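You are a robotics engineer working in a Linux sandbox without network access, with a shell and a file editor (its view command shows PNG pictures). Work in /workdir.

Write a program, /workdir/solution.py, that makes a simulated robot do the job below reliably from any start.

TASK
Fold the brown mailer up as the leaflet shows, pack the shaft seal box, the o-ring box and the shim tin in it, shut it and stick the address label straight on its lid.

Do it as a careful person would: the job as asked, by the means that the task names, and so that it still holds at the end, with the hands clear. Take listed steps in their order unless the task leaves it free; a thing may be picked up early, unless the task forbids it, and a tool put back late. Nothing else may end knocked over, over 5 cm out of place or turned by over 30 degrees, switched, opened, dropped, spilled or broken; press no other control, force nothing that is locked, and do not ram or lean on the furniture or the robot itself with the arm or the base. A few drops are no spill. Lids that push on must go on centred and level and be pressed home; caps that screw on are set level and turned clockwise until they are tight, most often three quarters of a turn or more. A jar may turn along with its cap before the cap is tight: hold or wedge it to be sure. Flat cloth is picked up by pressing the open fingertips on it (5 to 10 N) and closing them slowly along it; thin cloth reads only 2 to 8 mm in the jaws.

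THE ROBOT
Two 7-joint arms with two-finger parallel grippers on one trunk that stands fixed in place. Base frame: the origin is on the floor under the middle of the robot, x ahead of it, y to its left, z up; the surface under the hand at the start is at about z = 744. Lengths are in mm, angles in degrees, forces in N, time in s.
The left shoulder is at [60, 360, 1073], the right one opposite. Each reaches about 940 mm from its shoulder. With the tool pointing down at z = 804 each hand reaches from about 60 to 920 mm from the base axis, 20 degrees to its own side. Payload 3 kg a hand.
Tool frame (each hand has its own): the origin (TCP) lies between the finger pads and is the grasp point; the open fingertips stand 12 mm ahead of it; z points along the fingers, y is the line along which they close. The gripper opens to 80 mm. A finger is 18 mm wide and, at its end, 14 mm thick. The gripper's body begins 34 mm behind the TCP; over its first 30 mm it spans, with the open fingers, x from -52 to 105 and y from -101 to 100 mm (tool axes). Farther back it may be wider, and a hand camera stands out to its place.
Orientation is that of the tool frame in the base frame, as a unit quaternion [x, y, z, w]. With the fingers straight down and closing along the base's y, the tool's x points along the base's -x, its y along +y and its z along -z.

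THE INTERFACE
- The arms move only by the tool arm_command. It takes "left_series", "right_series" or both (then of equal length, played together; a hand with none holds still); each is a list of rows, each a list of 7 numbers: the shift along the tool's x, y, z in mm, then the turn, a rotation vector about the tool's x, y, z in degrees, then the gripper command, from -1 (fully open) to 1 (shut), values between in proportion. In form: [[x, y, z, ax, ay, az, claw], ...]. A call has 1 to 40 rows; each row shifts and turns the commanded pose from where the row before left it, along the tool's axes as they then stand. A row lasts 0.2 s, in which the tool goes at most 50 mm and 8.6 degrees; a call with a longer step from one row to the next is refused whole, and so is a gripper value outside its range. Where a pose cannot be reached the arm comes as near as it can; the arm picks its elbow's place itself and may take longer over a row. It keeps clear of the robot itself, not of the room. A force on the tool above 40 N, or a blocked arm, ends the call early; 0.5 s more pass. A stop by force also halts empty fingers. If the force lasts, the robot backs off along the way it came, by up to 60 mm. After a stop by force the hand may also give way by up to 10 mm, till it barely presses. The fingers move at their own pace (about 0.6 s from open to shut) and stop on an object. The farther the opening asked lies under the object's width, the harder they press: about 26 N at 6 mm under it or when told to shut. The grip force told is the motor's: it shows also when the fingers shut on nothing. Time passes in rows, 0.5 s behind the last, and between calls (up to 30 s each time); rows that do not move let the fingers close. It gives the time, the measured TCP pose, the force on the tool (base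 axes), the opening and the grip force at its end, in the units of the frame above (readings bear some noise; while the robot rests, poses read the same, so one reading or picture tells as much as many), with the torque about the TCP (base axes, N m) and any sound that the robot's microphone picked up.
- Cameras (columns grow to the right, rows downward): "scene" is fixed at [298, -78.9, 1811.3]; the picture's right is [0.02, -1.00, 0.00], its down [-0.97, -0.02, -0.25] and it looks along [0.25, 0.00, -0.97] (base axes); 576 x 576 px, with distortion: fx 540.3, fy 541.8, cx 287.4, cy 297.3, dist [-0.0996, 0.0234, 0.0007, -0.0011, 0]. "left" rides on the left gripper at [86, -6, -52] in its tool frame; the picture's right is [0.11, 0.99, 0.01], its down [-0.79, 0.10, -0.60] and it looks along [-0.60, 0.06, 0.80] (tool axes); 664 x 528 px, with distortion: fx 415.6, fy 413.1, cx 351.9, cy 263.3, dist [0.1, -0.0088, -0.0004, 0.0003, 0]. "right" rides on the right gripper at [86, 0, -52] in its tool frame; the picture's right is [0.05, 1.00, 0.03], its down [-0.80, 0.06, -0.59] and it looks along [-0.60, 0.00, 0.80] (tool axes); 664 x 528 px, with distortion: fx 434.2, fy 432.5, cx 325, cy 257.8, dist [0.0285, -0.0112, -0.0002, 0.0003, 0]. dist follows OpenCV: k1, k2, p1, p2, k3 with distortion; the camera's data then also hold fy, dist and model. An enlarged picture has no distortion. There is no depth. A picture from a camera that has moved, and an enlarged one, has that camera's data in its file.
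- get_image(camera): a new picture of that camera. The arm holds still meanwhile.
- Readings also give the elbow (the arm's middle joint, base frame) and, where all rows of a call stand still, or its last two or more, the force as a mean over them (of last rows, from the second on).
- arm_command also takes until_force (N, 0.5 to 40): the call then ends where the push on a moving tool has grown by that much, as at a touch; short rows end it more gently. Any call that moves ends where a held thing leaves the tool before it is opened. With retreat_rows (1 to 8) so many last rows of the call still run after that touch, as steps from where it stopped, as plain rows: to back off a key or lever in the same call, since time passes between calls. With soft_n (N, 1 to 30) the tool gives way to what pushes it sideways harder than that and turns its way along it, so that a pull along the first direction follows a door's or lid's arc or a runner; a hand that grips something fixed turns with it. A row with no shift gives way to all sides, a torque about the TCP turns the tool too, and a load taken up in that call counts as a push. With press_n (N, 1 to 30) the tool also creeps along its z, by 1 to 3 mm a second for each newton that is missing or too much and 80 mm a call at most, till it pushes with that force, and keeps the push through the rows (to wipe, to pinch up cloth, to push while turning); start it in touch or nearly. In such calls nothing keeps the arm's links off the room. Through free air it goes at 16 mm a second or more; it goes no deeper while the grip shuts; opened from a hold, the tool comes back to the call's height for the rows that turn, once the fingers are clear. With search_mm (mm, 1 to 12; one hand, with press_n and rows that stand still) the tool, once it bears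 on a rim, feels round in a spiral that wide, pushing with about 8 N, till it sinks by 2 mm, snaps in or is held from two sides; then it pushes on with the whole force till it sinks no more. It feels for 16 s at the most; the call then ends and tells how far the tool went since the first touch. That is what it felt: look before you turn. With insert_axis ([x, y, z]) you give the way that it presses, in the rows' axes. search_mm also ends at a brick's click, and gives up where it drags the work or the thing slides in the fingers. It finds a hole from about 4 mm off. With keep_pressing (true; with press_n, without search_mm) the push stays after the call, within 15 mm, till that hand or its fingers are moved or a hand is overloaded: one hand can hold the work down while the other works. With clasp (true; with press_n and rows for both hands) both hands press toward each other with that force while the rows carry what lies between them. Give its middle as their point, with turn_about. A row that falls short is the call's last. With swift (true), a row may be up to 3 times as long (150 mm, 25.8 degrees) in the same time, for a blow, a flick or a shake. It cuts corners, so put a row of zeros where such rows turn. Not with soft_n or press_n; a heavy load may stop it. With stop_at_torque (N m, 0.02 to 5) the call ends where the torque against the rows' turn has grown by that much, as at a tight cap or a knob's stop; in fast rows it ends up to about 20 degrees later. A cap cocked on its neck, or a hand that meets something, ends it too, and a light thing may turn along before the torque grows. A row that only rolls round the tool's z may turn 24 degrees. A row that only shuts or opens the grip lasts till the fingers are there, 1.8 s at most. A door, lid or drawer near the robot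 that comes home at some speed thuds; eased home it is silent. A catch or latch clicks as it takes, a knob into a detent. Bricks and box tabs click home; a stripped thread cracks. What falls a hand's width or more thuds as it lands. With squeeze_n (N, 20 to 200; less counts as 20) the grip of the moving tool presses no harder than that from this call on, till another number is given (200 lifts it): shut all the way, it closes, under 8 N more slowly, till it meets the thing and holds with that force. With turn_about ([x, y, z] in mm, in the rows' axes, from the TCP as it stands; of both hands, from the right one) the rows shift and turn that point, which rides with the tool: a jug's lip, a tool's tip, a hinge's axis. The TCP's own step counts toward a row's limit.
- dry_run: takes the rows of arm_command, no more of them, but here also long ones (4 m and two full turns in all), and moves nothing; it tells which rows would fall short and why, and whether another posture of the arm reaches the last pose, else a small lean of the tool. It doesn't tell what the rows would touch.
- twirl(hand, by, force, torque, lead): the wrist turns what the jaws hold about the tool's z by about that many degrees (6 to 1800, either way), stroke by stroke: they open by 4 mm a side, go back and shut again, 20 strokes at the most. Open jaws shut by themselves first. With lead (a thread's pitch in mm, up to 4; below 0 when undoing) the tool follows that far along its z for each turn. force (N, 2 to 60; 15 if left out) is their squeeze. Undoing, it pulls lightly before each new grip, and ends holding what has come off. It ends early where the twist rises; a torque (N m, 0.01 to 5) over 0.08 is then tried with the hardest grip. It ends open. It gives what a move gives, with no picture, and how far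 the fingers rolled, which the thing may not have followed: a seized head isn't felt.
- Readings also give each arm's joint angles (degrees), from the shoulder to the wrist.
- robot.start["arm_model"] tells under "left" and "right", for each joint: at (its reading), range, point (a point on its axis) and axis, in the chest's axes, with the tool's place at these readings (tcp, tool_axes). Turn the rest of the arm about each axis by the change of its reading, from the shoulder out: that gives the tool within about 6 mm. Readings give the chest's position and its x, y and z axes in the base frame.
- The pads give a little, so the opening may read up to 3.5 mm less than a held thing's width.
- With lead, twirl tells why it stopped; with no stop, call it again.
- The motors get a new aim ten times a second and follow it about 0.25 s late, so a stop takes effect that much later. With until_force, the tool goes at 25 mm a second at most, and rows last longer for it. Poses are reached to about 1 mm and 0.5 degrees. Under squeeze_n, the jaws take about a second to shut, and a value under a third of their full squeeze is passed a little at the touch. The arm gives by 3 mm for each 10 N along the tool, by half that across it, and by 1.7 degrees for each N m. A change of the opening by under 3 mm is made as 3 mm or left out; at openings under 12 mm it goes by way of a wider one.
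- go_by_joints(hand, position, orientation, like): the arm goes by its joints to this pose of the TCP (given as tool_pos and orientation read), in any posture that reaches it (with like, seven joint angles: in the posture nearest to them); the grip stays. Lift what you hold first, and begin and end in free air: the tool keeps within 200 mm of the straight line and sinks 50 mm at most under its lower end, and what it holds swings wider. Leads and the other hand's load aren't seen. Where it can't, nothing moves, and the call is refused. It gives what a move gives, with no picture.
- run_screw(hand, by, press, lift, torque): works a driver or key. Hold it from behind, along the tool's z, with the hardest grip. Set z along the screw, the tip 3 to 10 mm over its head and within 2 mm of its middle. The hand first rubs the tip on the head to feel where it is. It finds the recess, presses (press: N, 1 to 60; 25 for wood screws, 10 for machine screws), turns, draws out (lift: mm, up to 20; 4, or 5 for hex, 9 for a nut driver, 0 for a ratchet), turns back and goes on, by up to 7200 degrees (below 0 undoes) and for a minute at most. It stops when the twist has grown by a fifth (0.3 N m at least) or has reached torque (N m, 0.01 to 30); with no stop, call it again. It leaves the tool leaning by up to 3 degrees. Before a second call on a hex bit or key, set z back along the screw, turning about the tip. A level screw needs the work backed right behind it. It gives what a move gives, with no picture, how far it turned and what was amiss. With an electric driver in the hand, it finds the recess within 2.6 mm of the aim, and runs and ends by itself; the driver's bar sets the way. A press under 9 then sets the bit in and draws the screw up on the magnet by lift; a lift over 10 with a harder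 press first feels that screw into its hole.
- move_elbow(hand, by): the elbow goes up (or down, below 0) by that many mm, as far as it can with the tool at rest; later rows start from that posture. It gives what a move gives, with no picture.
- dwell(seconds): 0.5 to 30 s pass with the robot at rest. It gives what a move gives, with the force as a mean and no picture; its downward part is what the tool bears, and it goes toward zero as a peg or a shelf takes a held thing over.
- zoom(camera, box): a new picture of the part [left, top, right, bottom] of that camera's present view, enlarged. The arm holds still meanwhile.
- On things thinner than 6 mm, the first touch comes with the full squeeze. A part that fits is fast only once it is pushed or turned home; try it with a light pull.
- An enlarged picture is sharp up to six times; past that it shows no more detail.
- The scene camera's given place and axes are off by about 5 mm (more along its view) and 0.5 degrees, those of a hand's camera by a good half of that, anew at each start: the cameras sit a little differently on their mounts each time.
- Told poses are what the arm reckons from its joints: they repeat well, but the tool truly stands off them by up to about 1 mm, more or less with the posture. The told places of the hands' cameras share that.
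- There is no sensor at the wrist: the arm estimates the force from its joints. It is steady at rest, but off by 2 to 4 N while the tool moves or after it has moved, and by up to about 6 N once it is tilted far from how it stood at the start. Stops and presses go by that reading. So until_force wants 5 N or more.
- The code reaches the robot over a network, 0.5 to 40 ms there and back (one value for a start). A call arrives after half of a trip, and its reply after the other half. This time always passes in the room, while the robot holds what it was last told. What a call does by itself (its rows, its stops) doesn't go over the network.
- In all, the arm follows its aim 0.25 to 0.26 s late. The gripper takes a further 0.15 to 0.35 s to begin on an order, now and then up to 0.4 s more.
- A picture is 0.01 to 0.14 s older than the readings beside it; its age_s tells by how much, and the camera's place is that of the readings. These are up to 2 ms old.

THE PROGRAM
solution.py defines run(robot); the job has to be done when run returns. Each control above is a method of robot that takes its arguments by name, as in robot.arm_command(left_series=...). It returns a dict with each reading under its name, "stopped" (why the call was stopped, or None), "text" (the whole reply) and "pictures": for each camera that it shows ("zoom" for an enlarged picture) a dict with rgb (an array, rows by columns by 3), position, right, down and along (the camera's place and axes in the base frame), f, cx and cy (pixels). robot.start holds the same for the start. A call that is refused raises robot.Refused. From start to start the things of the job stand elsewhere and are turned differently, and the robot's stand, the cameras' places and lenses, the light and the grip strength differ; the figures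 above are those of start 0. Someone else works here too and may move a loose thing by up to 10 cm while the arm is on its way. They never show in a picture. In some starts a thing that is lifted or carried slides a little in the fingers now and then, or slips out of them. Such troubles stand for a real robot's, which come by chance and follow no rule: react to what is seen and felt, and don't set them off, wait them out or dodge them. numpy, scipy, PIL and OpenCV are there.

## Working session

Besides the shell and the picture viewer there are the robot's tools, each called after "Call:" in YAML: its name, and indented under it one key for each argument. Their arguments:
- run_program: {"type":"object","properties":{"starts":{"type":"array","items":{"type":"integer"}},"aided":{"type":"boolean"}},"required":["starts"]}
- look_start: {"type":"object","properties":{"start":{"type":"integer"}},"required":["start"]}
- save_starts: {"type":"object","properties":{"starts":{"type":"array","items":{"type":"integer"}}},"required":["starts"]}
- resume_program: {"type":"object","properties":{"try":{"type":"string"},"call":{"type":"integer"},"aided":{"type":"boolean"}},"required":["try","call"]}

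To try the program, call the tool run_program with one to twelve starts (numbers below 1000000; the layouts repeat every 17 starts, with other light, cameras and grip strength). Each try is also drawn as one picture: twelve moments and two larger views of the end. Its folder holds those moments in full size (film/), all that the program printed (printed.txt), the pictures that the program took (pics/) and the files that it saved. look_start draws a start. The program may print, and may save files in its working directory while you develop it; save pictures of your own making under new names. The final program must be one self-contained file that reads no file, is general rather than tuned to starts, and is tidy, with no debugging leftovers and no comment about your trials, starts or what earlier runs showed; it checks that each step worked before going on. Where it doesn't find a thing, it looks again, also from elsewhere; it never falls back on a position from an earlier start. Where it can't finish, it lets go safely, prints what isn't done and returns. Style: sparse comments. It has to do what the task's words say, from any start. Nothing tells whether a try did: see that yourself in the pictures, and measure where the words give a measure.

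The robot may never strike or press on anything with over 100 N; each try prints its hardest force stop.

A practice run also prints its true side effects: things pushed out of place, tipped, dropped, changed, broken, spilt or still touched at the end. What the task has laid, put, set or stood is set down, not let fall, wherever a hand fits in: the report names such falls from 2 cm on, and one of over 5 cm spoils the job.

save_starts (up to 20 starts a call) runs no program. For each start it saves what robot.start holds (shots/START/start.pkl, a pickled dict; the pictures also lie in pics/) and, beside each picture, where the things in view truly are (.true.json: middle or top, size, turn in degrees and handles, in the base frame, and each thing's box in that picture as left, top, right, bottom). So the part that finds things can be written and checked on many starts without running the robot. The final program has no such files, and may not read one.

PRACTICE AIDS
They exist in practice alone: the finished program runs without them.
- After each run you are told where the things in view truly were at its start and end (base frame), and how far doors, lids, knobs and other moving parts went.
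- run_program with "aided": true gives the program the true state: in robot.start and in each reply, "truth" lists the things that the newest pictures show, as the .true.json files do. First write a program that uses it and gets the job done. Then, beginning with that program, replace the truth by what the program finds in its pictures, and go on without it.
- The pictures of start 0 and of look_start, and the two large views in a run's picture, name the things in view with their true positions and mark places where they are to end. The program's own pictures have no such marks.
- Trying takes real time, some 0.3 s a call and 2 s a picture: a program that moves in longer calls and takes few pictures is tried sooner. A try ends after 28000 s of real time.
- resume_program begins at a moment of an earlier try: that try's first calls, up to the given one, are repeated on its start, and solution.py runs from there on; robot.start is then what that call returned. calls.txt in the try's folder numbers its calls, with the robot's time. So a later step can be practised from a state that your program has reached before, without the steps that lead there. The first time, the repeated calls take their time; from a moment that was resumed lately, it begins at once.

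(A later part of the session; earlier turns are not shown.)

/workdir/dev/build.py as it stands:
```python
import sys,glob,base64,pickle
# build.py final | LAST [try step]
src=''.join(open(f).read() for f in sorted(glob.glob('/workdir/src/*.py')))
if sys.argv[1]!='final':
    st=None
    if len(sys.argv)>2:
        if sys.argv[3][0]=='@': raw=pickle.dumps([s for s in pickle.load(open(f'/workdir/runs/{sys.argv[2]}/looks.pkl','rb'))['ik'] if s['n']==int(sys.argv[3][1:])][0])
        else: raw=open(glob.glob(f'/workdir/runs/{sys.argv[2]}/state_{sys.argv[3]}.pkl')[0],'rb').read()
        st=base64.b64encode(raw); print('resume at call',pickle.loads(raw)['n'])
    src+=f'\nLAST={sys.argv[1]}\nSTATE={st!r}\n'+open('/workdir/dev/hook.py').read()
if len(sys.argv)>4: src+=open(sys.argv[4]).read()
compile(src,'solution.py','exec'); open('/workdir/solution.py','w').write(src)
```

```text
truly, parts that move: brown mailer right wall top turns from 90 (shut) to 0 (open) degrees: 0 at the start, 0 to 97.5 on the way, 80.6 at the end; brown mailer right inner wall turns from 90 (shut) to 0 (open) degrees: 0 at the start, 0 to 108.9 on the way, 98.7 at the end; brown mailer right outer wall turns from 90 (shut) to 0 (open) degrees: -0 at the start, -0 to 90.4 on the way, 89.6 at the end; brown mailer right front ear turns from 90 (shut) to 0 (open) degrees: -0 at the start, -0 to 151.7 on the way, 89.5 at the end; brown mailer right back ear turns from 90 (shut) to 0 (open) degrees: 0 at the start, -38.3 to 150 on the way, 89.5 at the end; brown mailer front wall turns from 90 (shut) to 0 (open) degrees: 0 at the start, 0 to 128.1 on the way, 89.2 at the end; brown mailer back wall turns from 90 (shut) to 0 (open) degrees: -0 at the start, -0 to 150.8 on the way, 91.2 at the end; brown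 mailer left inner wall turns from 90 (shut) to 0 (open) degrees: 0 at the start, 0 to 108.9 on the way, 97.6 at the end
Trying to fold and lock the right side: the shim tin slipped out

start 830015: the program ran to its end; ended at 961 s after 635 calls; force stops 0; side effects: none; picture: runs/120_start830015/film.png
truly, at the start (base frame, mm): brown mailer middle [514.0, 74.0, 741.0], turned -38.0 degrees; shaft seal box middle [426.0, 507.0, 748.0], turned 66.0 degrees; brown mailer inside top [516.0, 77.0, 743.0], turned -38.0 degrees; o-ring box middle [595.0, 405.0, 749.0], turned 22.0 degrees; shim tin middle [422.0, 332.0, 749.0], turned -151.0 degrees; address label middle [715.0, -159.0, 815.0], turned -78.0 degrees; brown mailer right front ear middle [550.0, -68.0, 741.0], turned to -0.0 degrees (shut 90.0, open 0.0); brown mailer right outer wall middle [612.0, -3.0, 741.0], turned to -0.0 degrees (shut 90.0, open 0.0); brown mailer right wall top middle [640.0, -25.0, 741.0], turned to 0.0 degrees (shut 90.0, open 0.0); brown mailer front wall middle [458.0, 3.0, 741.0], turned to 0.0 degrees (shut 90.0, open 0.0); brown mailer right inner wall middle [667.0, -46.0, 741.0], turned to 0.0 degrees (shut 90.0, open 0.0); brown mailer right back ear middle [660.0, 73.0, 741.0], turned to 0.0 degrees (shut 90.0, open 0.0); brown mailer back wall middle [570.0, 145.0, 741.0], turned to -0.0 degrees (shut 90.0, open 0.0); brown mailer left lid wing middle [542.0, 281.0, 741.0], turned to 0.0 degrees (shut 90.0, open 0.0); brown mailer left back ear middle [478.0, 216.0, 741.0], turned to 0.0 degrees (shut 90.0, open 0.0); brown mailer left front ear middle [367.0, 76.0, 741.0], turned to -0.0 degrees (shut 90.0, open 0.0)
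truly, at the end (base frame, mm): brown mailer middle [526.0, 37.0, 741.0], turned -106.0 degrees; address label middle [519.0, 18.0, 804.0], turned -105.0 degrees; brown mailer left wall top middle [551.0, 124.0, 805.0], turned to 80.9 degrees (shut 90.0, open 0.0); brown mailer right wall top middle [502.0, -50.0, 805.0], turned to 80.5 degrees (shut 90.0, open 0.0); brown mailer left outer wall middle [552.0, 127.0, 773.0], turned to 89.6 degrees (shut 90.0, open 0.0); brown mailer left lid wing middle [549.0, 116.0, 779.0], turned to 89.2 degrees (shut 90.0, open 0.0); brown mailer left inner wall middle [550.0, 120.0, 774.0], turned to 98.4 degrees (shut 90.0, open 0.0); brown mailer right outer wall middle [501.0, -53.0, 773.0], turned to 89.6 degrees (shut 90.0, open 0.0); brown mailer right lid wing middle [505.0, -41.0, 779.0], turned to 92.3 degrees (shut 90.0, open 0.0); brown mailer right inner wall middle [503.0, -46.0, 775.0], turned to 98.8 degrees (shut 90.0, open 0.0); brown mailer lid middle [527.0, 37.0, 802.0], turned to 91.1 degrees (shut 90.0, open 0.0); brown mailer front wall middle [469.0, 53.0, 773.0], turned to 89.2 degrees (shut 90.0, open 0.0); brown mailer tuck flap middle [472.0, 52.0, 772.0], turned to 88.5 degrees (shut 90.0, open 0.0); label feeder middle [754.0, -151.0, 777.0], turned -78.0 degrees; brown mailer back wall middle [582.0, 21.0, 773.0], turned to 91.2 degrees (shut 90.0, open 0.0)
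truly, parts that move: brown mailer right front ear turns from 90 (shut) to 0 (open) degrees: -0 at the start, -0 to 152.5 on the way, 89.5 at the end; brown mailer right outer wall turns from 90 (shut) to 0 (open) degrees: -0 at the start, -1.3 to 90.4 on the way, 89.6 at the end; brown mailer right wall top turns from 90 (shut) to 0 (open) degrees: 0 at the start, 0 to 98.5 on the way, 80.5 at the end; brown mailer front wall turns from 90 (shut) to 0 (open) degrees: 0 at the start, 0 to 128.1 on the way, 89.2 at the end; brown mailer right inner wall turns from 90 (shut) to 0 (open) degrees: 0 at the start, 0 to 109.8 on the way, 98.8 at the end; brown mailer right back ear turns from 90 (shut) to 0 (open) degrees: 0 at the start, -31.1 to 150.9 on the way, 89.5 at the end; brown mailer back wall turns from 90 (shut) to 0 (open) degrees: -0 at the start, -0 to 149 on the way, 91.2 at the end; brown mailer left lid wing turns from 90 (shut) to 0 (open) degrees: 0 at the start, -0.4 to 154.6 on the way, 89.2 at the end
```

View /workdir/runs/120_start830012/film.png

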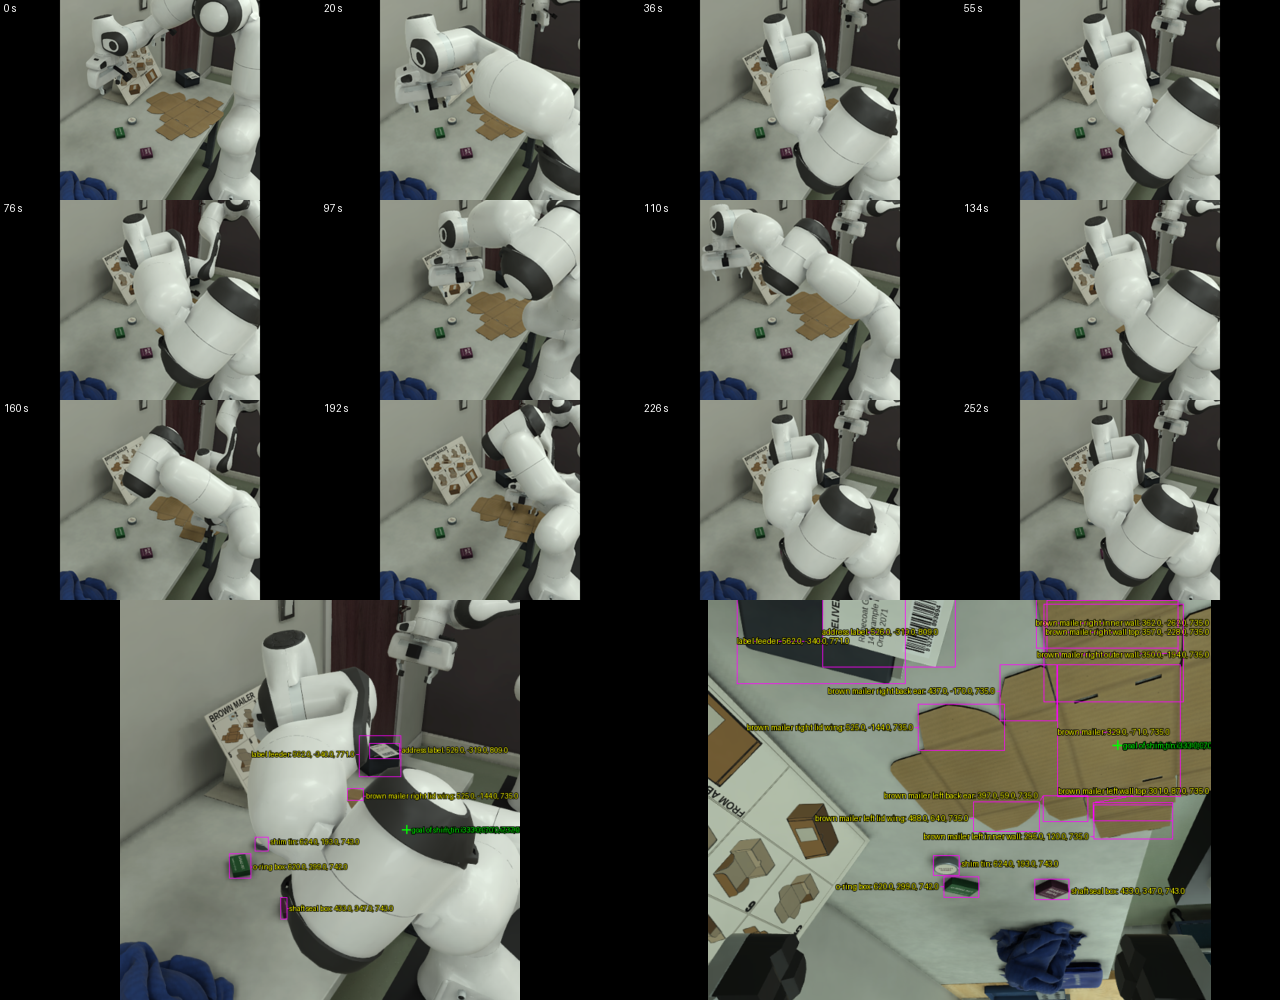

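```bash
cd /workdir; cut -c1-220 runs/120_start830012/calls.txt | sed -n 55,160p
```

```text
55 97.7 s get_image
56 99.0 s arm_command
57 100.0 s arm_command
58 101.1 s arm_command
59 102.2 s move_elbow
60 105.0 s arm_command
61 105.0 s get_image
62 107.1 s arm_command
63 109.8 s arm_command
64 109.9 s get_image
65 111.9 s arm_command
66 114.8 s arm_command
67 116.0 s arm_command
68 116.1 s get_image
69 117.0 s arm_command
70 119.5 s arm_command
71 121.8 s arm_command
72 123.6 s arm_command
73 123.6 s get_image
74 125.0 s move_elbow
75 127.5 s arm_command
76 128.6 s move_elbow
77 129.5 s arm_command
78 133.8 s arm_command
79 134.6 s arm_command
80 137.1 s arm_command
81 138.1 s move_elbow
82 141.2 s arm_command
83 142.3 s move_elbow
84 143.3 s arm_command
85 144.1 s arm_command
86 144.2 s zoom
87 144.2 s get_image
88 144.3 s get_image
89 145.6 s arm_command
90 150.4 s arm_command
91 151.1 s arm_command
92 152.7 s arm_command
93 155.7 s arm_command
94 160.1 s arm_command
95 162.1 s arm_command
96 163.3 s arm_command
97 164.2 s arm_command
98 167.6 s arm_command
99 168.4 s arm_command
100 169.9 s arm_command
101 173.8 s arm_command
102 173.8 s zoom
103 173.9 s get_image
104 173.9 s get_image
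105 174.9 s arm_command
106 175.7 s arm_command
107 178.4 s arm_command
108 181.7 s arm_command
109 183.2 s arm_command
110 184.2 s arm_command
111 185.3 s move_elbow
112 186.5 s arm_command
113 186.5 s zoom
114 186.6 s get_image
115 186.7 s get_image
116 188.1 s arm_command
117 190.1 s arm_command
118 192.1 s arm_command
119 196.9 s arm_command
120 200.7 s arm_command
121 200.7 s zoom
122 200.8 s get_image
123 200.9 s get_image
124 203.3 s arm_command
125 204.1 s arm_command
126 206.8 s arm_command
127 209.4 s arm_command
128 210.6 s move_elbow
129 211.5 s arm_command
130 212.7 s arm_command
131 212.8 s zoom
132 212.8 s get_image
133 212.9 s get_image
134 214.2 s arm_command
135 216.1 s arm_command
136 218.1 s arm_command
137 222.4 s arm_command
138 225.9 s arm_command
139 226.0 s zoom
140 226.0 s get_image
141 226.1 s get_image
142 227.7 s arm_command
143 228.6 s arm_command
144 231.3 s arm_command
145 233.9 s arm_command
146 235.0 s move_elbow
147 236.0 s arm_command
148 237.2 s arm_command
149 237.2 s zoom
150 237.3 s get_image
151 237.3 s get_image
152 238.2 s arm_command
153 239.4 s arm_command
154 241.4 s arm_command
155 243.3 s arm_command
156 247.6 s arm_command
157 251.7 s arm_command
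```

```bash
cd /workdir && cat src/e_bench.py
```

```text
# ---------------------------------------------------------------- the bench

class Thing:
    """A part or the label: its size and, once it is found, the pose of the middle of its underside."""

    def __init__(self, name, colour, size, spread, period):
        self.name, self.colour, self.spread, self.period = name, colour, spread, period
        self.size = self.usual = np.array(size, float)
        self.T = self.grip = None

    def outline(self, size, T):
        length, width, height = size
        if self.period:
            return [(block(length, width, 0, height), T)]
        return [(disc(0.87 * width, -0.2, 0), up(T, height))]

    def body(self):
        length, width, height = self.size
        return [(block(length, width, 0, height, 20) if self.period else disc(width, 0, height), self.T)]

    def find(self, views, around, span, behind=(), lift=0.3, least=0.5):
        """Looks for it within `span` of a point of the surface that it lies on; the first view leads.

        Tells the share of its outline that is seen, or 0 if that is nowhere above `least`.
        """
        top = self.size[2] * Z
        yaws = np.arange(0, self.period or 1, 10)
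        best = 0
        for score, guess in search(views[0], self.colour, self.outline(self.size, pose(-top)), around + top,
                                   span, yaws, 2, 8 if self.period else 4, 5):
            x, share, count = fit(views, self.colour, lambda x: self.outline(x[4:], level(*x[:4])),
                                  np.r_[guess[:3] - top, guess[3], self.usual], np.r_[9, 9, lift, 15, self.spread],
                                  (8, 5, 3, 2), behind)
            if score > 0.1 and count > 25 and share > max(best, least) and (np.abs(x[4:] - self.usual) < 10).all():
                best, self.T, self.size = share, level(*x[:4]), x[4:]
            if best > 0.75:
                break
        return best


class Bench:
    """What is known of the work place, and the ways to look at it and to get about in it."""

    MIDDLE, SPAN = np.array([580.0, 50, 0]), (420, 650)

    def __init__(self, robot):
        self.robot, self.arms = robot, Arms(robot)
        self.mounts = {camera: np.zeros(6) for camera in ("scene", *HANDS)}
        self.white = {}
        self.scene = View("scene", robot.start["pictures"]["scene"], np.zeros(6), np.zeros((0, 4)))
        self.z, self.M, self.table = 744.0, None, None
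        self.felt = {}  # how much higher than z each hand feels the table
        self.folds = {name: 0.0 for name in list(PANELS)[1:]}
        self.doubtful = {}  # the ranges of folds that may be far from where they were last seen
        self.parts = [Thing("shaft seal box", purpleness, (51, 51, 18), (3, 3, 0.7), 90),
                      Thing("o-ring box", greenness, (69, 45, 17), (4, 3, 0.7), 180),
                      Thing("shim tin", tinness, (47, 47, 17), (3, 3, 0.7), 0)]
        self.loose, self.carried = list(self.parts), None
        self.label = Thing("address label", paleness, (60, 85, 0.2), (0.7, 0.7, 0.001), 180)

    def mailer(self):
        return [] if self.M is None else mailer_body(self.M, self.folds)

    def part_bodies(self, but=None):
        return [slab for part in self.loose if part.T is not None and part is not but for slab in part.body()]

    def screens(self):
        return self.mailer() + [self.arms.fixtures["leaflet"]]

    def depth(self, points):
        return apply(inv(self.table), points)[..., 0]

    # Looking

    def view(self, camera, around=None, radius=290):
        if camera == "scene" and around is not None:
            uv = self.scene.project(around + radius * np.vstack([np.eye(3), -X, -Y]) * [1, 1, 0.7])
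            side = min(np.ptp(uv, axis=0).max() + 10, self.scene.size.min())
            corner = np.clip((uv.min(0) + uv.max(0) - side) / 2, 0, self.scene.size - side).astype(int)
            box = np.r_[corner, corner + int(side)].tolist()
            picture = self.robot.zoom(camera=camera, box=box)["pictures"]["zoom"]
        else:
            picture = self.robot.get_image(camera=camera)["pictures"][camera]
        view = View(camera, picture, self.mounts[camera], np.vstack([self.arms.balls(h)[0] for h in HANDS]))
        if camera in self.white:
            view.rgb /= self.white[camera]
        else:
            self.balance(view)
        return view

    def balance(self, view):
        bare = np.array([(x, y, self.z) for x in range(440, 740, 12) for y in range(-250, 600, 12)])
        colour = view.usual_colour(bare[~view.covered(self.mailer(), bare, True)])
        self.white[view.camera] = self.white.get(view.camera, 1) * colour
        view.rgb /= colour

    def overview(self):
        for h in HANDS:
            s = OUTWARD[h]
            self.travel(h, hand((480, 480 * s, 1070), (-0.8, 0.6 * s)))
        self.arms.move({h: [hand((200, 760 * s, 1070), (-0.34, 0.94 * s))] for h, s in OUTWARD.items()})
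        view = self.view("scene")
        self.arms.move({h: [hand((480, 480 * s, 1070), (-0.5, 0.87 * s))] for h, s in OUTWARD.items()})
        return view

    def search_mailer(self, view):
        (score, x), = search(view, brownness, mailer_body(pose(), self.folds), self.MIDDLE + (self.z + 1.5) * Z,
                             np.add(self.SPAN, 100), np.arange(-180, 180, 4), 5, 20)
        return level(*x) if score > 0.35 else None

    def fit_mailer(self, views, M, folds):
        names = list(self.folds)

        def build(x):
            return mailer_body(level(x[0], x[1], self.z + 1.5, x[2]), dict(zip(names, x[3:])))

        spread = [3 if abs(folds[name]) > 3 else 0.6 for name in names]
        x, share, count = fit(views, brownness, build, [*M[:2, 3], yaw_of(M), *folds.values()], [20, 20, 10, *spread],
                              behind=[*self.part_bodies(), *self.arms.fixtures.values()])
        return share * min(1, count / 80), level(x[0], x[1], self.z + 1.5, x[2]), dict(zip(names, x[3:]))

    def explain(self, views, M, folds, doubtful):
        """Fits the mailer with these folds, and again if other angles of the doubtful ones look likelier."""
        first = share, M, folds = self.fit_mailer(views, M, folds)
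        for name, (low, high) in doubtful.items():
            angle = scan(views, M, folds, name, np.r_[folds[name], np.arange(low, high, 4)])
            if abs(angle - folds[name]) > 5:
                folds = {**folds, name: angle}
        second = first if folds is first[2] else self.fit_mailer(views, M, folds)
        return second if second[0] > share - 0.015 else first

    def look(self, *mishaps):
        """Brings the mailer's pose and folds up to date; each mishap gives other folds that it may have."""
        views = [self.view(camera, apply(self.M, (0, 60, 0))) for camera in self.mounts]
        fits = [self.explain(views, self.M, {**self.folds, **other}, self.doubtful) for other in ({}, *mishaps)]
        if max(found[0] for found in fits) < 0.75:
            views.append(self.view("scene"))
            loose = {name: (angle - 40, angle + 41) for name, angle in self.folds.items() if abs(angle) > 3}
            for start in (fits[0][1], self.search_mailer(views[-1])):
                if start is not None:
                    fits.append(self.explain(views, start, self.folds, {**loose, **self.doubtful}))
        share, M, folds = max(fits, key=lambda found: found[0])
        require(share > 0.45, "the mailer is not seen as expected")
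        self.M, self.doubtful = M, {}
        self.folds.update(folds)

    def gaze(self, point, camera, lean, distance):
        """A hand pose from which its camera looks at the point."""
        return hand(point, camera, lean * unit(camera), (86 - 0.5 * distance, 0, 0.866 * distance - 52))

    def peer(self, h, point, camera, lean, distance):
        """A view of the point from a hand that leans about so, as far as that is easy."""
        changes = np.arange(-30, 31, 10)
        poses = np.array([self.gaze(point, camera, lean + change, distance) for change in changes])
        self.travel(h, poses[np.argmin(self.arms.strain({h: poses}, {h: 80})[0] + np.abs(changes) / 10)], 80)
        return self.view(h)

    def ready(self, h):
        centre = self.MIDDLE + self.z * Z if self.M is None else apply(self.M, (0, 40, 30))
        return self.gaze(np.r_[max(centre[0], 520), centre[1:]], (-0.2, OUTWARD[h]), 22, 500)

    def stand_back(self):
        for h in HANDS:
            self.travel(h, self.ready(h), 80)

    def survey(self):
        wide = self.overview()
        self.M = self.search_mailer(wide)
        for h in HANDS:
            if self.M is None:
                self.M = self.search_mailer(self.peer(h, self.MIDDLE + self.z * Z, (0, OUTWARD[h]), -10, 560))
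                self.travel(h, self.ready(h))
        require(self.M is not None, "the blank is not found")
        self.balance(wide)
        self.calibrate(wide)
        self.table = find_table(wide, self.z)
        beyond = self.depth(self.footprint([self.M])[..., :3]).max()
        leaflet, T = find_leaflet(wide, self.table, beyond)
        wall = self.table @ pose((self.depth(T[:3, 3]) + 130) * X)
        self.arms.fixtures.update(leaflet=(leaflet, T), wall=(block(40, 2400, 0, 600, 400), wall))
        self.bare = [wide, self.peer("left", (590, 490, self.z), (-0.7, 0.7), -25, 480)]
        self.stand_back()
        for part in self.parts:
            self.hunt(part, 0, self.bare)
        self.hunt(self.label, 75, [wide])
        ends = [wide.plan(self.label.T, np.arange(-40, 41, 5), way * np.arange(55, 90, 5))[0] for way in (1, -1)]
        if np.median(ends[0]) > np.median(ends[1]):
            self.label.T = self.label.T @ level(0, 0, 0, 180)
        self.note_feeder()
        self.first_places = [part.T for part in self.parts]

    def note_feeder(self):
        self.arms.fixtures["feeder"] = (block(122, 122, -75, 2, 50), self.label.T @ pose(39 * Y))
        self.arms.fixtures["label"] = (block(60, 85, -5, 2, 50), self.label.T)

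    def calibrate(self, wide):
        """Feels the table's height and fits each camera's offset on its mount to views of the flat blank."""
        centre = apply(self.M, (0, 60, 0))
        self.stand_back()
        views = [wide] + [self.view(camera, centre) for camera in self.mounts]
        for h, s in OUTWARD.items():
            for camera, lean, distance in (((-1, 0), -20, 380), ((0, s), -10, 280), ((0.9, 0.44 * s), -15, 340)):
                views.append(self.peer(h, centre, camera, lean, distance))
            self.travel(h, self.ready(h))

        def mounts(x):
            return dict(zip(self.mounts, x[4:].reshape(3, 6)))

        def match(views, M, leeway=20, tilt=(0, 0, 0)):
            x, share, _ = fit(views, brownness, lambda x: mailer_body(level(*x[:4]), {}),
                              np.r_[M[:3, 3], yaw_of(M), 0, 0, 0, tilt, np.zeros(12)],
                              np.r_[20, 20, leeway, 10, np.repeat([6, 0.5, 3, 0.3, 3, 0.3], 3)], (20, 10, 4, 2, 2),
                              mounts=mounts)
            return share, level(*x[:4]), mounts(x)

        def adjust(M, leeway):
            tilt = np.degrees(np.cross(sight, unit(apply(inv(wide.told) @ M, (0, 60, 0)))))
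            share, *found = match(views, M, leeway, tilt)
            require(share > 0.8, "the views of the blank do not agree")
            self.M, self.mounts = found
            self.z = self.arms.table = self.M[2, 3] - 1.5

        # The hands' cameras are the truer ones: they place the blank first, and the scene camera is aimed by it.
        sight = unit(apply(inv(wide.C), centre))
        guesses = [M for M in (self.M, *map(self.search_mailer, views[2:4])) if M is not None]
        adjust(max((match(views[2:], M) for M in guesses), key=lambda found: found[0])[1], 20)
        spot = hand(apply(self.M, (0, 90, 1.5)), (-1, -1))
        self.travel("right", up(spot, 50), 0)
        rise = self.arms.feel({"right": spot})["right"]
        self.arms.go("right", up(spot, 50), mm=10)
        self.travel("right", self.ready("right"), 80)
        adjust(up(self.M, rise), 0.05)

    def tour(self):
        """Views of all of the table, each taken only when it is asked for."""
        for h, x, y in (("left", -120, 300), ("left", 130, 300), ("left", 20, 0), ("right", -20, -320)):
            view = self.peer(h, self.MIDDLE + [x, y, self.z], (-1, OUTWARD[h]), -20, 400)
            self.travel(h, self.ready(h))
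            yield view
        yield self.overview()

    def hunt(self, thing, height, views=()):
        """Looks for a thing in these views and then in new ones, until it is clearly seen."""
        middle, best = self.MIDDLE + (self.z + height) * Z, 0
        for view in itertools.chain(views, self.tour()):
            best = thing.find([view], middle, self.SPAN, self.screens(), least=max(best, 0.5)) or best
            if best > 0.75:
                break
        require(best, f"the {thing.name} is not found")

    # Getting about

    def travel(self, h, goal, gap=None, mm=45, tries=3):
        """Takes a hand to a pose in free air, round whatever is in the way."""
        arms, body = self.arms, self.mailer() + self.part_bodies()
        gap = arms.gap[h] if gap is None else gap

        def escape():
            return (any(arms.unwind(h, T, body) for T in (arms.aim[h], shift(arms.aim[h], 40, 0, 120), self.ready(h)))
                    or arms.unwind(h, self.ready(h), body, stretch=45))

        if arms.chain[h].slack(arms.joints(h)) < 0:
            escape()
        start, ways = arms.aim[h], []
        lifts = [(0, 0), (0, 50), (50, 0), (50, 50), (0, 110), (110, 0)]
        lifts += [(z - np.array([start[2, 3], goal[2, 3]])).clip(0)
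                  for z in (max(start[2, 3], goal[2, 3]), self.z + 170, self.z + 290)]
        for rise, fall in lifts:
            a, b = up(start, rise), up(goal, fall)
            ways += [[a, b, goal], [a, *arms.chain[h].curve(arms.joints(h), a, b), b, goal]]
        for rise, fall in lifts[-3:]:
            ways += [[shift(start, x, y * OUTWARD[h], rise), shift(goal, x, y * OUTWARD[h], fall), goal]
                     for x, y in ((60, 0), (-40, 80))]
        ways += [[self.ready(h), goal], [a, self.ready(h), b, goal]]
        ways = [[T for before, T in zip([start] + way, way) if not np.allclose(T, before)] or [goal] for way in ways]
        ways += [[back(start, 50)] + way for way in ways]
        try:
            arms.go(h, arms.choose(h, ways, max(gap, arms.gap[h]), body), gap=gap, mm=mm)
        except OutOfReach:
            if tries == 1 or not escape():
                raise
            self.travel(h, goal, gap, mm, tries - 1)
        arms.swing_elbow(h, goal)
        arms.unwind(h, goal, body)

    def footprint(self, frames):
        """Points on the mailer at each of the frames. Once both sides stand, its lid needs room to swing back."""
        folds = {**self.folds, "lid": -80, "tuck": 70} if self.folds["rim", -1] > 75 else self.folds
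        points = np.vstack([apply(T, slab.edge[::7]) for slab, T in mailer_body(pose(), folds)])
        return np.array([np.c_[apply(M, points), np.zeros(len(points))] for M in frames])

    def rate(self, places, moments):
        """How awkward the moments are with the mailer at each place; the worse places are only rated in part."""
        outline = self.footprint(places)
        floor = np.array([self.depth(apply(M, PANELS["floor"][3].corners)).min() for M in places])
        room = clearance(outline, self.arms.fixtures.values())
        cost = ((25 - room).clip(0) / 4) ** 2 + 6 * (8 - room).clip(0) + ((20 - floor).clip(0) / 6) ** 2
        cost += 1.5 * sum(clearance(outline, part.body()) < 30 for part in self.loose)
        strain, pending = np.zeros(len(places)), np.ones((len(moments), len(places)), bool)
        while (due := pending & (cost + strain < (cost + strain).min() + 12)).any():
            k = due.sum(1).argmax()
            tools = {h: places[due[k]] @ T for h, T in moments[k][0].items()}
            strain[due[k]] = np.hypot(strain[due[k]], self.arms.strain(tools, moments[k][1])[0])
            pending[k] &= ~due[k]
        return cost + strain

    def best_place(self, moments, places=None):
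        if places is None:
            places = [level(x, y, self.z + 1.5, yaw) for x in range(380, 640, 30) for y in range(-110, 340, 30)
                      for yaw in range(-120, -59, 15)] + [self.M]
        places = np.array(places)
        cost = self.rate(places, moments)
        cost += [np.linalg.norm(M[:3, 3] - self.M[:3, 3]) / 100 + (wrap(yaw_of(M) + 90) / 20) ** 2
                 + max(0, M[1, 3] - 220) / 12 - 2 * np.allclose(M, self.M) for M in places]
        return places[cost.argmin()], cost.min()

    def route(self, goal):
        """Poses along which the mailer slides to the goal, clear of the fixtures and on the table."""
        middle = pose(50 * Y)
        a, b = (self.M @ middle)[:3, 3], (goal @ middle)[:3, 3]
        turn = wrap(yaw_of(goal) - yaw_of(self.M))
        best = (np.inf, None)
        for bulge in [(x, y, 0) for x in range(-90, 91, 30) for y in range(-60, 151, 30)]:
            length = np.linalg.norm(b - a) + 2 * np.linalg.norm(bulge)
            if 0.03 * length > best[0]:
                continue
            frames = [level(*(a + t * (b - a) + np.sin(np.pi * t) * np.array(bulge)),
                            yaw_of(self.M) + turn * t * t * (3 - 2 * t)) @ inv(middle)
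                      for t in np.linspace(0, 1, 4 + int(length / 25 + abs(turn) / 6))]
            room = clearance(self.footprint(frames), self.arms.fixtures.values())
            wanted = np.minimum(min(35, room[-1]), room[0] + 4 * np.arange(len(room)))
            brink = 95 - self.depth([apply(M, 50 * Y) for M in frames]).min()
            cost = max(0, (wanted - room).max()) + max(0, brink) + 0.03 * length
            if cost < best[0]:
                best = (cost, frames)
        return np.array(best[1])

    # Handling the parts

    def above(self, T, rise):
        """Raises a pose of the left hand. Near its shoulder the hand also leans out, to spare the elbow."""
        out = (apply(T, -200 * Z) - self.arms.chain["left"].points[0]) * [1, 1, 0]
        lean = np.clip((375 - np.linalg.norm(out)) / 3.3, 0, min(rise / 2.5, 20))
        return up(hinge(T[:3, 3], np.cross(Z, out), lean) @ T, rise)

    def grasp(self, part, leans):
        """The easiest grip on a part: its cost, the hand's pose, the part's width and the opening."""
        turns = {180: (0, 180), 90: (0, 90, 180, 270), 0: range(0, 360, 20)}[part.period]
        options = []
        choices = [(turn, lean) for turn in turns for lean in leans]
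        tools = np.array([part.T @ hand((part.size[2] - 8) * Z, cs(turn), np.multiply(lean, cs(turn)))
                          for turn, lean in choices])
        strains = sum(self.arms.strain({"left": poses}, {"left": 80})[0]
                      for poses in (tools, [self.above(T, 80) for T in tools]))
        for (turn, lean), T, strain in zip(choices, tools, strains):
            width = part.size[0 if part.period and turn % 180 else 1]
            awkward = strain + abs(lean) - T[:3, 0] @ [-1.5, 1, 0]
            for play in (16, 9):
                room = clearance(hand_balls(T[None], width + play), self.mailer() + self.part_bodies(part))[0]
                options.append((awkward + max(0, 6 - room) ** 2 - play / 4, T, width, min(80, width + play)))
        return min(options, key=lambda option: option[0])

    def pick(self, part, leans=(0,)):
        """Grips a part, unless the mailer leaves no room for the hand; tells whether it did."""
        arms, h, still = self.arms, "left", False
        self.travel("right", self.ready("right"), 80)
        for looks_left in (4, 3, 2, 1, 0):
            _, T, width, gap = self.grasp(part, leans)
            if clearance(hand_balls(np.array([T, self.above(T, 50)]), gap), self.mailer()).min() < -3:
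                return False
            if still or not looks_left:
                break
            self.travel(h, self.above(T, 80), 80)
            was = part.T[:3, 3] * [1, 1, 0] + self.z * Z
            if part.find([self.view(h)], was, (170, 170), self.screens()):
                still = np.linalg.norm(part.T[:3, 3] - was) < 15
            else:
                self.hunt(part, 0)
        self.travel(h, self.above(T, 80), gap)
        arms.go(h, [self.above(T, 50), self.above(T, 20)])
        arms.go(h, T, mm=7, deg=3)
        arms.go(h, gap=0, rest=6, squeeze_n=20)
        require(abs(arms.width(h) + 1.5 - width) < 5, f"the {part.name} is not gripped")
        self.carried, part.grip = part, inv(part.T) @ T
        return True

    def bring(self, way, **how):
        part, width = self.carried, self.arms.width("left")
        self.arms.go("left", way, **how)
        if self.arms.width("left") < width - 6:
            self.release()
            raise Slipped(f"the {part.name} slipped out")

    def release(self):
        self.arms.go("left", gap=self.arms.width("left") + 9, rest=3, squeeze_n=200)
        self.carried = None

    def set_down(self, goal):
        part = self.carried
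        start, end = self.arms.aim["left"], goal @ part.grip
        swept = np.c_[np.linspace(start[:2, 3], end[:2, 3], 20), np.tile([self.z + 60, 45], (20, 1))]
        height = max(start[2, 3], end[2, 3] + (30 if clearance(swept[None], self.mailer())[0] > 0 else 90))
        self.bring([self.above(T, height - T[2, 3]) for T in (start, end)] + [up(end, 10)], mm=25)
        self.bring(up(end, 0.5), mm=4)
        self.release()
        part.T = goal
        self.arms.go("left", self.above(end, 70), mm=25)

    def make_room(self, balls, margin):
        """Moves the parts that lie near the balls to free spots on the left."""
        balls = balls.reshape(1, -1, 4)
        unmoved, leans = list(self.loose), (0, 14, -14)
        while blocking := [part for part in unmoved if clearance(balls, part.body())[0] < margin]:
            part = min(blocking, key=lambda part: self.grasp(part, leans)[0])
            unmoved.remove(part)
            if self.pick(part, leans):
                self.set_down(self.free_spot(part, balls[0], margin))

    def free_spot(self, part, balls, margin):
        spots = np.array([(x, y, self.z) for x in range(320, 800, 20) for y in range(200, 600, 20)])
        spots = spots[self.depth(spots) > 75]
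        rings = np.vstack([np.c_[r * np.transpose(cs(np.arange(0, 360, 20))), np.zeros(18)] for r in (35, 70)])
        patch = spots[:, None] + rings
        known = [(Slab([(-60, -60), (60, -60), (60, 60), (-60, 60)], 0, 30, 50), T) for T in self.first_places]
        free = np.zeros(patch.shape[:2], bool)
        for view in self.bare:
            tint = np.log(view.sample(view.rgb, patch))
            plain = (np.abs(tint[..., 1]) < 0.5) & (tint[..., 2] - tint[..., 0] < 0.15)
            free |= view.sees(patch) & (plain | view.covered(known, patch, True))
        cost = 150.0 * (~free).sum(1)
        around = np.c_[spots + 9 * Z, np.full(len(spots), 45)][:, None]
        room = apart(around, balls[None, balls[:, 2] - balls[:, 3] < self.z + 20 + margin])
        cost += 20 * (margin + 5 - room).clip(0) - np.minimum(room, 140) - 0.3 * spots[:, 1]
        cost += 20 * (32 - clearance(around, self.part_bodies(part) + list(self.arms.fixtures.values()))).clip(0)
        cost += 0.3 * np.linalg.norm(spots - part.T[:3, 3], axis=1)
        carrying = [[pose(t * (spot - part.T[:3, 3])) @ self.arms.aim["left"] for spot in spots] for t in (0.5, 1)]
        for tools in (*carrying, [hand(spot + 50 * Z, (-1, 1)) for spot in spots]):
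            cost += 10 * self.arms.strain({"left": tools}, {"left": 80})[0]
        return pose(spots[cost.argmin()], part.T[:3, :3])

    def clear_for(self, route, moments, margin=20):
        hands = [hand_balls((route[-1] @ T)[None], gaps[h])[0] for poses, gaps in moments for h, T in poses.items()]
        outline = self.footprint(route).reshape(-1, 4) + [0, 0, 0, margin - 15]
        shade = [(*apply(route[-1], (x, y, 0)), 100) for x in (-55, 55) for y in range(-20, 161, 45)]
        self.make_room(np.vstack([outline, shade, *hands]), 15)


class Crew:
    """Both hands at work on one side of the mailer: 1 for its right, -1 for its left."""

    def __init__(self, bench, side):
        self.bench, self.side = bench, side
        self.hands = HANDS[::-side]
        self.held = None

    def play(self, script):
        for role, way, how in script:
            if role is None:
                self.bench.look()
                continue
            how = dict(how)
            frame = self.held if role == HOLDER and self.held is not None else self.bench.M
            way = None if way is None else frame @ mirrored(way, self.side)
            if how.pop("free", False):
                self.held = None
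            if how.pop("far", False):
                self.bench.travel(self.hands[role], way[0], **how)
            else:
                self.bench.arms.go(self.hands[role], way, **how)

    def approach(self, grip):
        return key_moments([hold(back(grip, 50), gap=70)], self.side)

    def reach_cost(self, grip):
        return self.bench.rate(self.bench.M[None], self.approach(grip))[0]

    def take(self, grip, script, later=(), press=0, **bent):
        """Takes the mailer at grip() and carries it to where the script and some later moments are easiest."""
        bench, partner = self.bench, Crew(self.bench, -self.side)
        if self.reach_cost(grip()) > partner.reach_cost(grip()) + 8:
            partner.take(grip, [], self.approach(grip()), **bent)
            partner.play(leave(partner.grip))
            bench.doubtful.update({name: (60, 95) for name in bent})
        moments = key_moments([hold(grip(), gap=0)] + script, self.side)
        place, _ = bench.best_place([*moments, *self.approach(grip()), *later])
        bench.clear_for(bench.route(place), moments)
        self.carry(grip, place)
        bench.folds.update(bent)
        self.play([hold(up(self.grip, -press)), LOOK])

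    def carry(self, grip, place):
        bench, holder = self.bench, self.hands[HOLDER]
        self.rest(WORKER)
        self.play([hold(back(grip(), 50), gap=70, far=True), LOOK])
        self.grip, self.front = grip(), bench.folds["front"]
        self.play([hold([back(self.grip, 50), self.grip], mm=25), hold(gap=0, rest=3)])
        require(1 < bench.arms.width(holder) < 14, "the mailer's wall is not gripped")
        self.held = bench.M
        if np.abs(np.concatenate(step(bench.M, place))).max() > 5:
            tools = bench.route(place) @ mirrored(self.grip, self.side)
            bench.arms.go(holder, [*up(tools, 3), tools[-1]], mm=12, deg=3)
            self.held = bench.M = place
            require(bench.arms.width(holder) > 1, "the mailer slipped out")
            self.rest(WORKER)

    def rest(self, role):
        self.bench.travel(self.hands[role], self.bench.ready(self.hands[role]), 80)

    @contextmanager
    def folding(self, expected, *mishaps):
        """Afterwards, stands back and measures the folds; `expected` gives each one's usual angle and its range."""
        try:
            yield
        finally:
            self.bench.doubtful.update({name: angles[1:] for name, angles in expected.items() if angles[1:]})
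        self.bench.folds.update({name: angles[0] for name, angles in expected.items()})
        for role in (WORKER, HOLDER)[:1 if self.held is not None else 2]:
            self.rest(role)
        self.bench.look(*mishaps)
```

```bash
cd /workdir && sed -n 1,140p src/d_scripts.py && cat dev/mv.sh && python3 dev/build.py 1 && tail -5 solution.py
```

```text
# ---------------------------------------------------------------- manoeuvres
# A script lists the moves of two hands in the mailer's frame, with the worker on the right and the
# holder on the left. For the other side it is mirrored.

WORKER, HOLDER = range(2)
LOOK = (None, None, {})


def work(way=None, **how):
    return WORKER, way, how


def hold(way=None, **how):
    return HOLDER, way, how


def wall_axes(end, angle):
    """Of the front (-1) or back (1) wall: its foot, the way up it, and its inner normal."""
    c, s = cs(angle)
    return 59.0 * end * Y, np.array([0, end * c, s]), np.array([0, -end * s, c])


def lid_frame(lid, wall=88):
    return pose(59 * Y, rot(X, wall)) @ pose(63 * Y, rot(X, lid))


def tuck_frame(lid, tuck, wall=88):
    return lid_frame(lid, wall) @ pose(114.4 * Y, rot(X, tuck))


def front_grip(angle, x=-60, lean=20):
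    foot, rise, _ = wall_axes(-1, angle)
    return pose(foot + x * X + 49 * rise, aimed(-rise, np.sign(x) * X) @ rot(Y, -lean))


SIDE_GRIP = hand((-89.7, -33, 40), lean=(0, -20))
UPRIGHT_GRIP = hand((-89.7, -20, 40), (0, 1))


def press_down(T):
    return [hold([up(T, 60), up(T, 8)]), hold(up(T, -6), mm=2)]


def leave(grip):
    return [hold(grip), hold(gap=40, rest=3), hold(back(grip, 55), mm=20, free=True)]


def front_script(over):
    """Scoops the front wall up where it overhangs the table, pinches it and creases it."""
    def scoop(y, z):  # leans more than the raised wall, whose edge would otherwise catch on the pad
        return hand((55, y, z), (1, 0), (0, -26), (0, 40, 12))

    def lift(angle, reach=49):
        c, s = np.multiply(cs(angle), np.interp(angle, [20, 45], [56, reach]))
        return scoop(-59 - c, s)

    def pinch(angle, gap=0):
        return front_grip(angle, 55, np.interp(angle, [68, 90], [10, 0])) @ pose(-max(0, gap / 2 - 1.5) * Y)

    press = hand((-15, 80, 1.5), (-1, 0), (-18, -0.5), (9, 54, 12))
    rest = 0.6 * over
    return [hold(up(press, 90), gap=80, far=True), work(scoop(-140, 80), gap=80, far=True), LOOK,
            *press_down(press),
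            work([scoop(-138, 60), scoop(-138, -10), scoop(-121, -10)], mm=15),
            work([scoop(-116, -9), lift(20)], mm=5), work(arc(lift, 20, 72)), work(lift(71, 37), mm=2.5),
            *[work(pinch(68, gap), gap=gap, deg=2) for gap in (80, 60, 40, 20)], work(pinch(68), gap=0, rest=4),
            hold([up(press, 110), hand((-230, 80, 150), (-1, 0))]),
            work(arc(pinch, 68, over), rest=32), work(arc(pinch, over, rest)), work(gap=44, rest=4),
            work(back(pinch(rest), 70), mm=15)]


def tipped(grip, foot, height):
    """The grip turned about the line x = foot until the mailer's right end is that high."""
    return hinge(foot * X, Y, -np.degrees(height / (226 - foot))) @ grip


def back_lift_script(front):
    """Tips the blank up by its front wall, gets a finger under the lid and lifts it."""
    def lift(angle, clear=0):
        c, s = cs(np.interp(angle, [30, 80], [58, 35]))
        R = aimed((-s, 0, -c), -Y) @ rot(Z, -np.interp(angle, [0, 20, 90, 100], [0, 25, 90, 100]))
        point = 59 * Y + rot(X, angle) @ [np.interp(angle, [20, 70], [68, 56]) + clear, 196, -1.5]
        return pose(point - R @ [0, -40, -2], R)

    press, grip = hand((-45, -18, 1.5), lean=(0, -12), at=(9, 0, 12)), front_grip(front, lean=-5)
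    return [work(up(lift(13, 50), 110), gap=80, far=True), work(shift(lift(13, 50), y=25)),
            hold(tipped(grip, -226, 130), deg=4), work([lift(13, 35), lift(13)], mm=20), hold(up(grip, 1), deg=3),
            hold(gap=50, rest=4), hold(back(grip, 60), mm=15, free=True),
            hold([up(hand((-80, -40, 0), (-1, -1)), 130), up(press, 120)], gap=80),
            hold(up(press, 25)), hold([up(press, 5), up(press, -7)], mm=(4, 2)),
            work(arc(lift, 13, 100, 6), rest=12),
            work(arc(lift, 100, 40, 6) + [lift(40, 40), up(lift(40, 50), 70)]), hold(up(press, 110))]


def back_over_script(angle, over):
    """Lays the back wall over the floor and presses its crease."""
    def point(angle, reach, off=0):
        return 59 * Y + rot(X, angle) @ [45, reach, -off]

    def push(angle, reach=218):
        return hand(point(angle, reach), (1, 0), (10, np.interp(angle, [90, 148], [0, 32])), (0, -40, 12))

    def root(angle, reach=56, off=1.5, lean=25):
        return hand(point(angle, reach, off), (1, 0), (5, lean), (0, 14, 12))

    def ease(angle):
        return root(angle, 215, lean=np.interp(angle, [80, 125], [10, 32]))

    press, low = hand((-190, 0, 1.5), (-1, 0)), angle - 8
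    return [hold(up(press, 100), gap=80, far=True), work(up(push(low + 2, 245), 70), gap=80, far=True), LOOK,
            *press_down(press), work([push(low + 2, 245), push(low - 1, 232), push(low)]),
            work(arc(push, low, 148, 5)), work(root(143, 140, lean=32), mm=15), work(gap=0),
            work([root(133, 64, 3, 30), root(133)], mm=15), work(arc(root, 133, over, 2), rest=40),
            work(arc(root, over, 133, 5) + [root(133, 64, 3, 30), root(130, 140, lean=32), ease(125)], mm=15),
            work(arc(ease, 125, 80) + [up(ease(80), 50)]), hold(up(press, 100))]


def lid_forward_script(lid):
    """Pushes the lid forward, which stands the back wall upright again."""
    def push(angle):
        return hand(59 * Y + rot(X, angle) @ [45, 218, -1.5], (1, 0), (14, 0), (0, -20, 12))

    low = 68 + 0.7 * min(lid, 0)
    return [work(shift(push(low), 0, 30, 60), gap=40, far=True), work(shift(push(low), 0, 30), mm=20),
            work(arc(push, low, 98, 4), rest=16),
            work(arc(push, 98, 80, 4) + [shift(push(80), 30, 0, 60)])]


def lid_back_script(lid):
    def push(angle):
        return hand(apply(lid_frame(angle), (55, 145, 1.5)), lean=(5, 0), at=(-9, 0, 12))

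    return [work(up(push(lid + 13), 55), gap=20, far=True), work(push(lid + 13)),
            work(arc(push, lid + 13, -35), rest=8), work(arc(push, -35, 5) + [hand((200, -20, 210))])]


def ear_script(end, wall):
    foot, rise, inward = wall_axes(end, wall)
#!/bin/bash
awk -v a=$2 -v b=$3 '{n=substr($1,2)+0; if(n>=a&&n<=b)print}' /workdir/runs/$1/moves.txt | sed 's/-0\b/0/g' | cut -c1-200
    try: _run(R)
    except SystemExit: pass
    except BaseException: print(traceback.format_exc()[-900:])
    print('end #%d t%.0f cpu %.0f real %.0f' % (R.n, R.t, _time.process_time(), _time.time()-t0))
    pickle.dump(dict(looks=LOOKS, views=VIEWS, ik=IK), open('looks.pkl', 'wb'))
```

Call:
run_program:
  starts: [830012]
  aided: true

```text
start 830012: the program ran to its end; ended at 326 s after 216 calls; force stops 0; side effects: none; picture: runs/121_start830012/film.png
truly, at the start (base frame, mm): brown mailer middle [380.0, -17.0, 735.0], turned -104.0 degrees; shaft seal box middle [433.0, 347.0, 743.0], turned 133.0 degrees; brown mailer inside top [384.0, -18.0, 737.0], turned -104.0 degrees; o-ring box middle [620.0, 299.0, 742.0], turned 139.0 degrees; shim tin middle [624.0, 193.0, 743.0], turned 170.0 degrees; address label middle [526.0, -319.0, 809.0], turned -120.0 degrees; mailer leaflet middle [840.0, -123.0, 866.0], turned -86.0 degrees; brown mailer tuck flap middle [637.0, -81.0, 735.0], turned to -0.0 degrees (shut 90.0, open 0.0); brown mailer right lid wing middle [529.0, -163.0, 735.0], turned to 0.0 degrees (shut 90.0, open 0.0); brown mailer lid middle [554.0, -60.0, 735.0], turned to -0.0 degrees (shut 90.0, open 0.0); label feeder middle [562.0, -340.0, 771.0], turned -120.0 degrees; brown mailer left inner wall middle [427.0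, 171.0, 735.0], turned to 0.0 degrees (shut 90.0, open 0.0); brown mailer left lid wing middle [580.0, 42.0, 735.0], turned to 0.0 degrees (shut 90.0, open 0.0); brown mailer back wall middle [468.0, -39.0, 735.0], turned to -0.0 degrees (shut 90.0, open 0.0); brown mailer right back ear middle [438.0, -151.0, 735.0], turned to 0.0 degrees (shut 90.0, open 0.0); brown mailer left wall top middle [418.0, 138.0, 735.0], turned to 0.0 degrees (shut 90.0, open 0.0)
truly, at the end (base frame, mm): brown mailer middle [313.0, -70.0, 735.0], turned -80.0 degrees; shaft seal box middle [433.0, 347.0, 743.0], turned 133.0 degrees; brown mailer inside top [316.0, -70.0, 737.0], turned -80.0 degrees; o-ring box middle [620.0, 299.0, 742.0], turned 139.0 degrees; shim tin middle [624.0, 193.0, 743.0], turned 170.0 degrees; address label middle [526.0, -319.0, 809.0], turned -120.0 degrees; label feeder middle [562.0, -340.0, 771.0], turned -120.0 degrees; brown mailer right inner wall middle [345.0, -262.0, 735.0], turned to 0.0 degrees (shut 90.0, open 0.0); brown mailer left lid wing middle [472.0, 64.0, 735.0], turned to 0.0 degrees (shut 90.0, open 0.0); brown mailer right wall top middle [340.0, -228.0, 735.0], turned to 0.0 degrees (shut 90.0, open 0.0); brown mailer right back ear middle [420.0, -170.0, 735.0], turned to 0.2 degrees (shut 90.0, open 0.0); brown mailer left back ear middle [381.0, 59.0, 735.0], turned to 0.0 degrees (shut 90.0, open 0.0); brown mailer right outer wall middle [334.0, -194.0, 735.0], turned to -0.0 degrees (shut 90.0, open 0.0); brown mailer right lid wing middle [508.0, -144.0, 735.0], turned to 0.0 degrees (shut 90.0, open 0.0); brown mailer left inner wall middle [280.0, 121.0, 735.0], turned to -0.0 degrees (shut 90.0, open 0.0); brown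 mailer left wall top middle [285.0, 87.0, 735.0], turned to 0.0 degrees (shut 90.0, open 0.0)
truly, parts that move: brown mailer tuck flap turns from 90 (shut) to 0 (open) degrees: -0 at the start, -0 to -0 on the way, -0 at the end; brown mailer right lid wing turns from 90 (shut) to 0 (open) degrees: 0 at the start, 0 to 0 on the way, 0 at the end; brown mailer lid turns from 90 (shut) to 0 (open) degrees: -0 at the start, -0 to -0 on the way, 0 at the end; brown mailer left inner wall turns from 90 (shut) to 0 (open) degrees: 0 at the start, 0 to 0 on the way, -0 at the end; brown mailer left lid wing turns from 90 (shut) to 0 (open) degrees: 0 at the start, 0 to 0 on the way, 0 at the end; brown mailer back wall turns from 90 (shut) to 0 (open) degrees: -0 at the start, -0 to -0 on the way, -0 at the end; brown mailer right back ear turns from 90 (shut) to 0 (open) degrees: 0 at the start, 0 to 0.2 on the way, 0.2 at the end; brown mailer left wall top turns from 90 (shut) to 0 (open) degrees: 0 at the start, 0 to 0 on the way, 0 at the end
```

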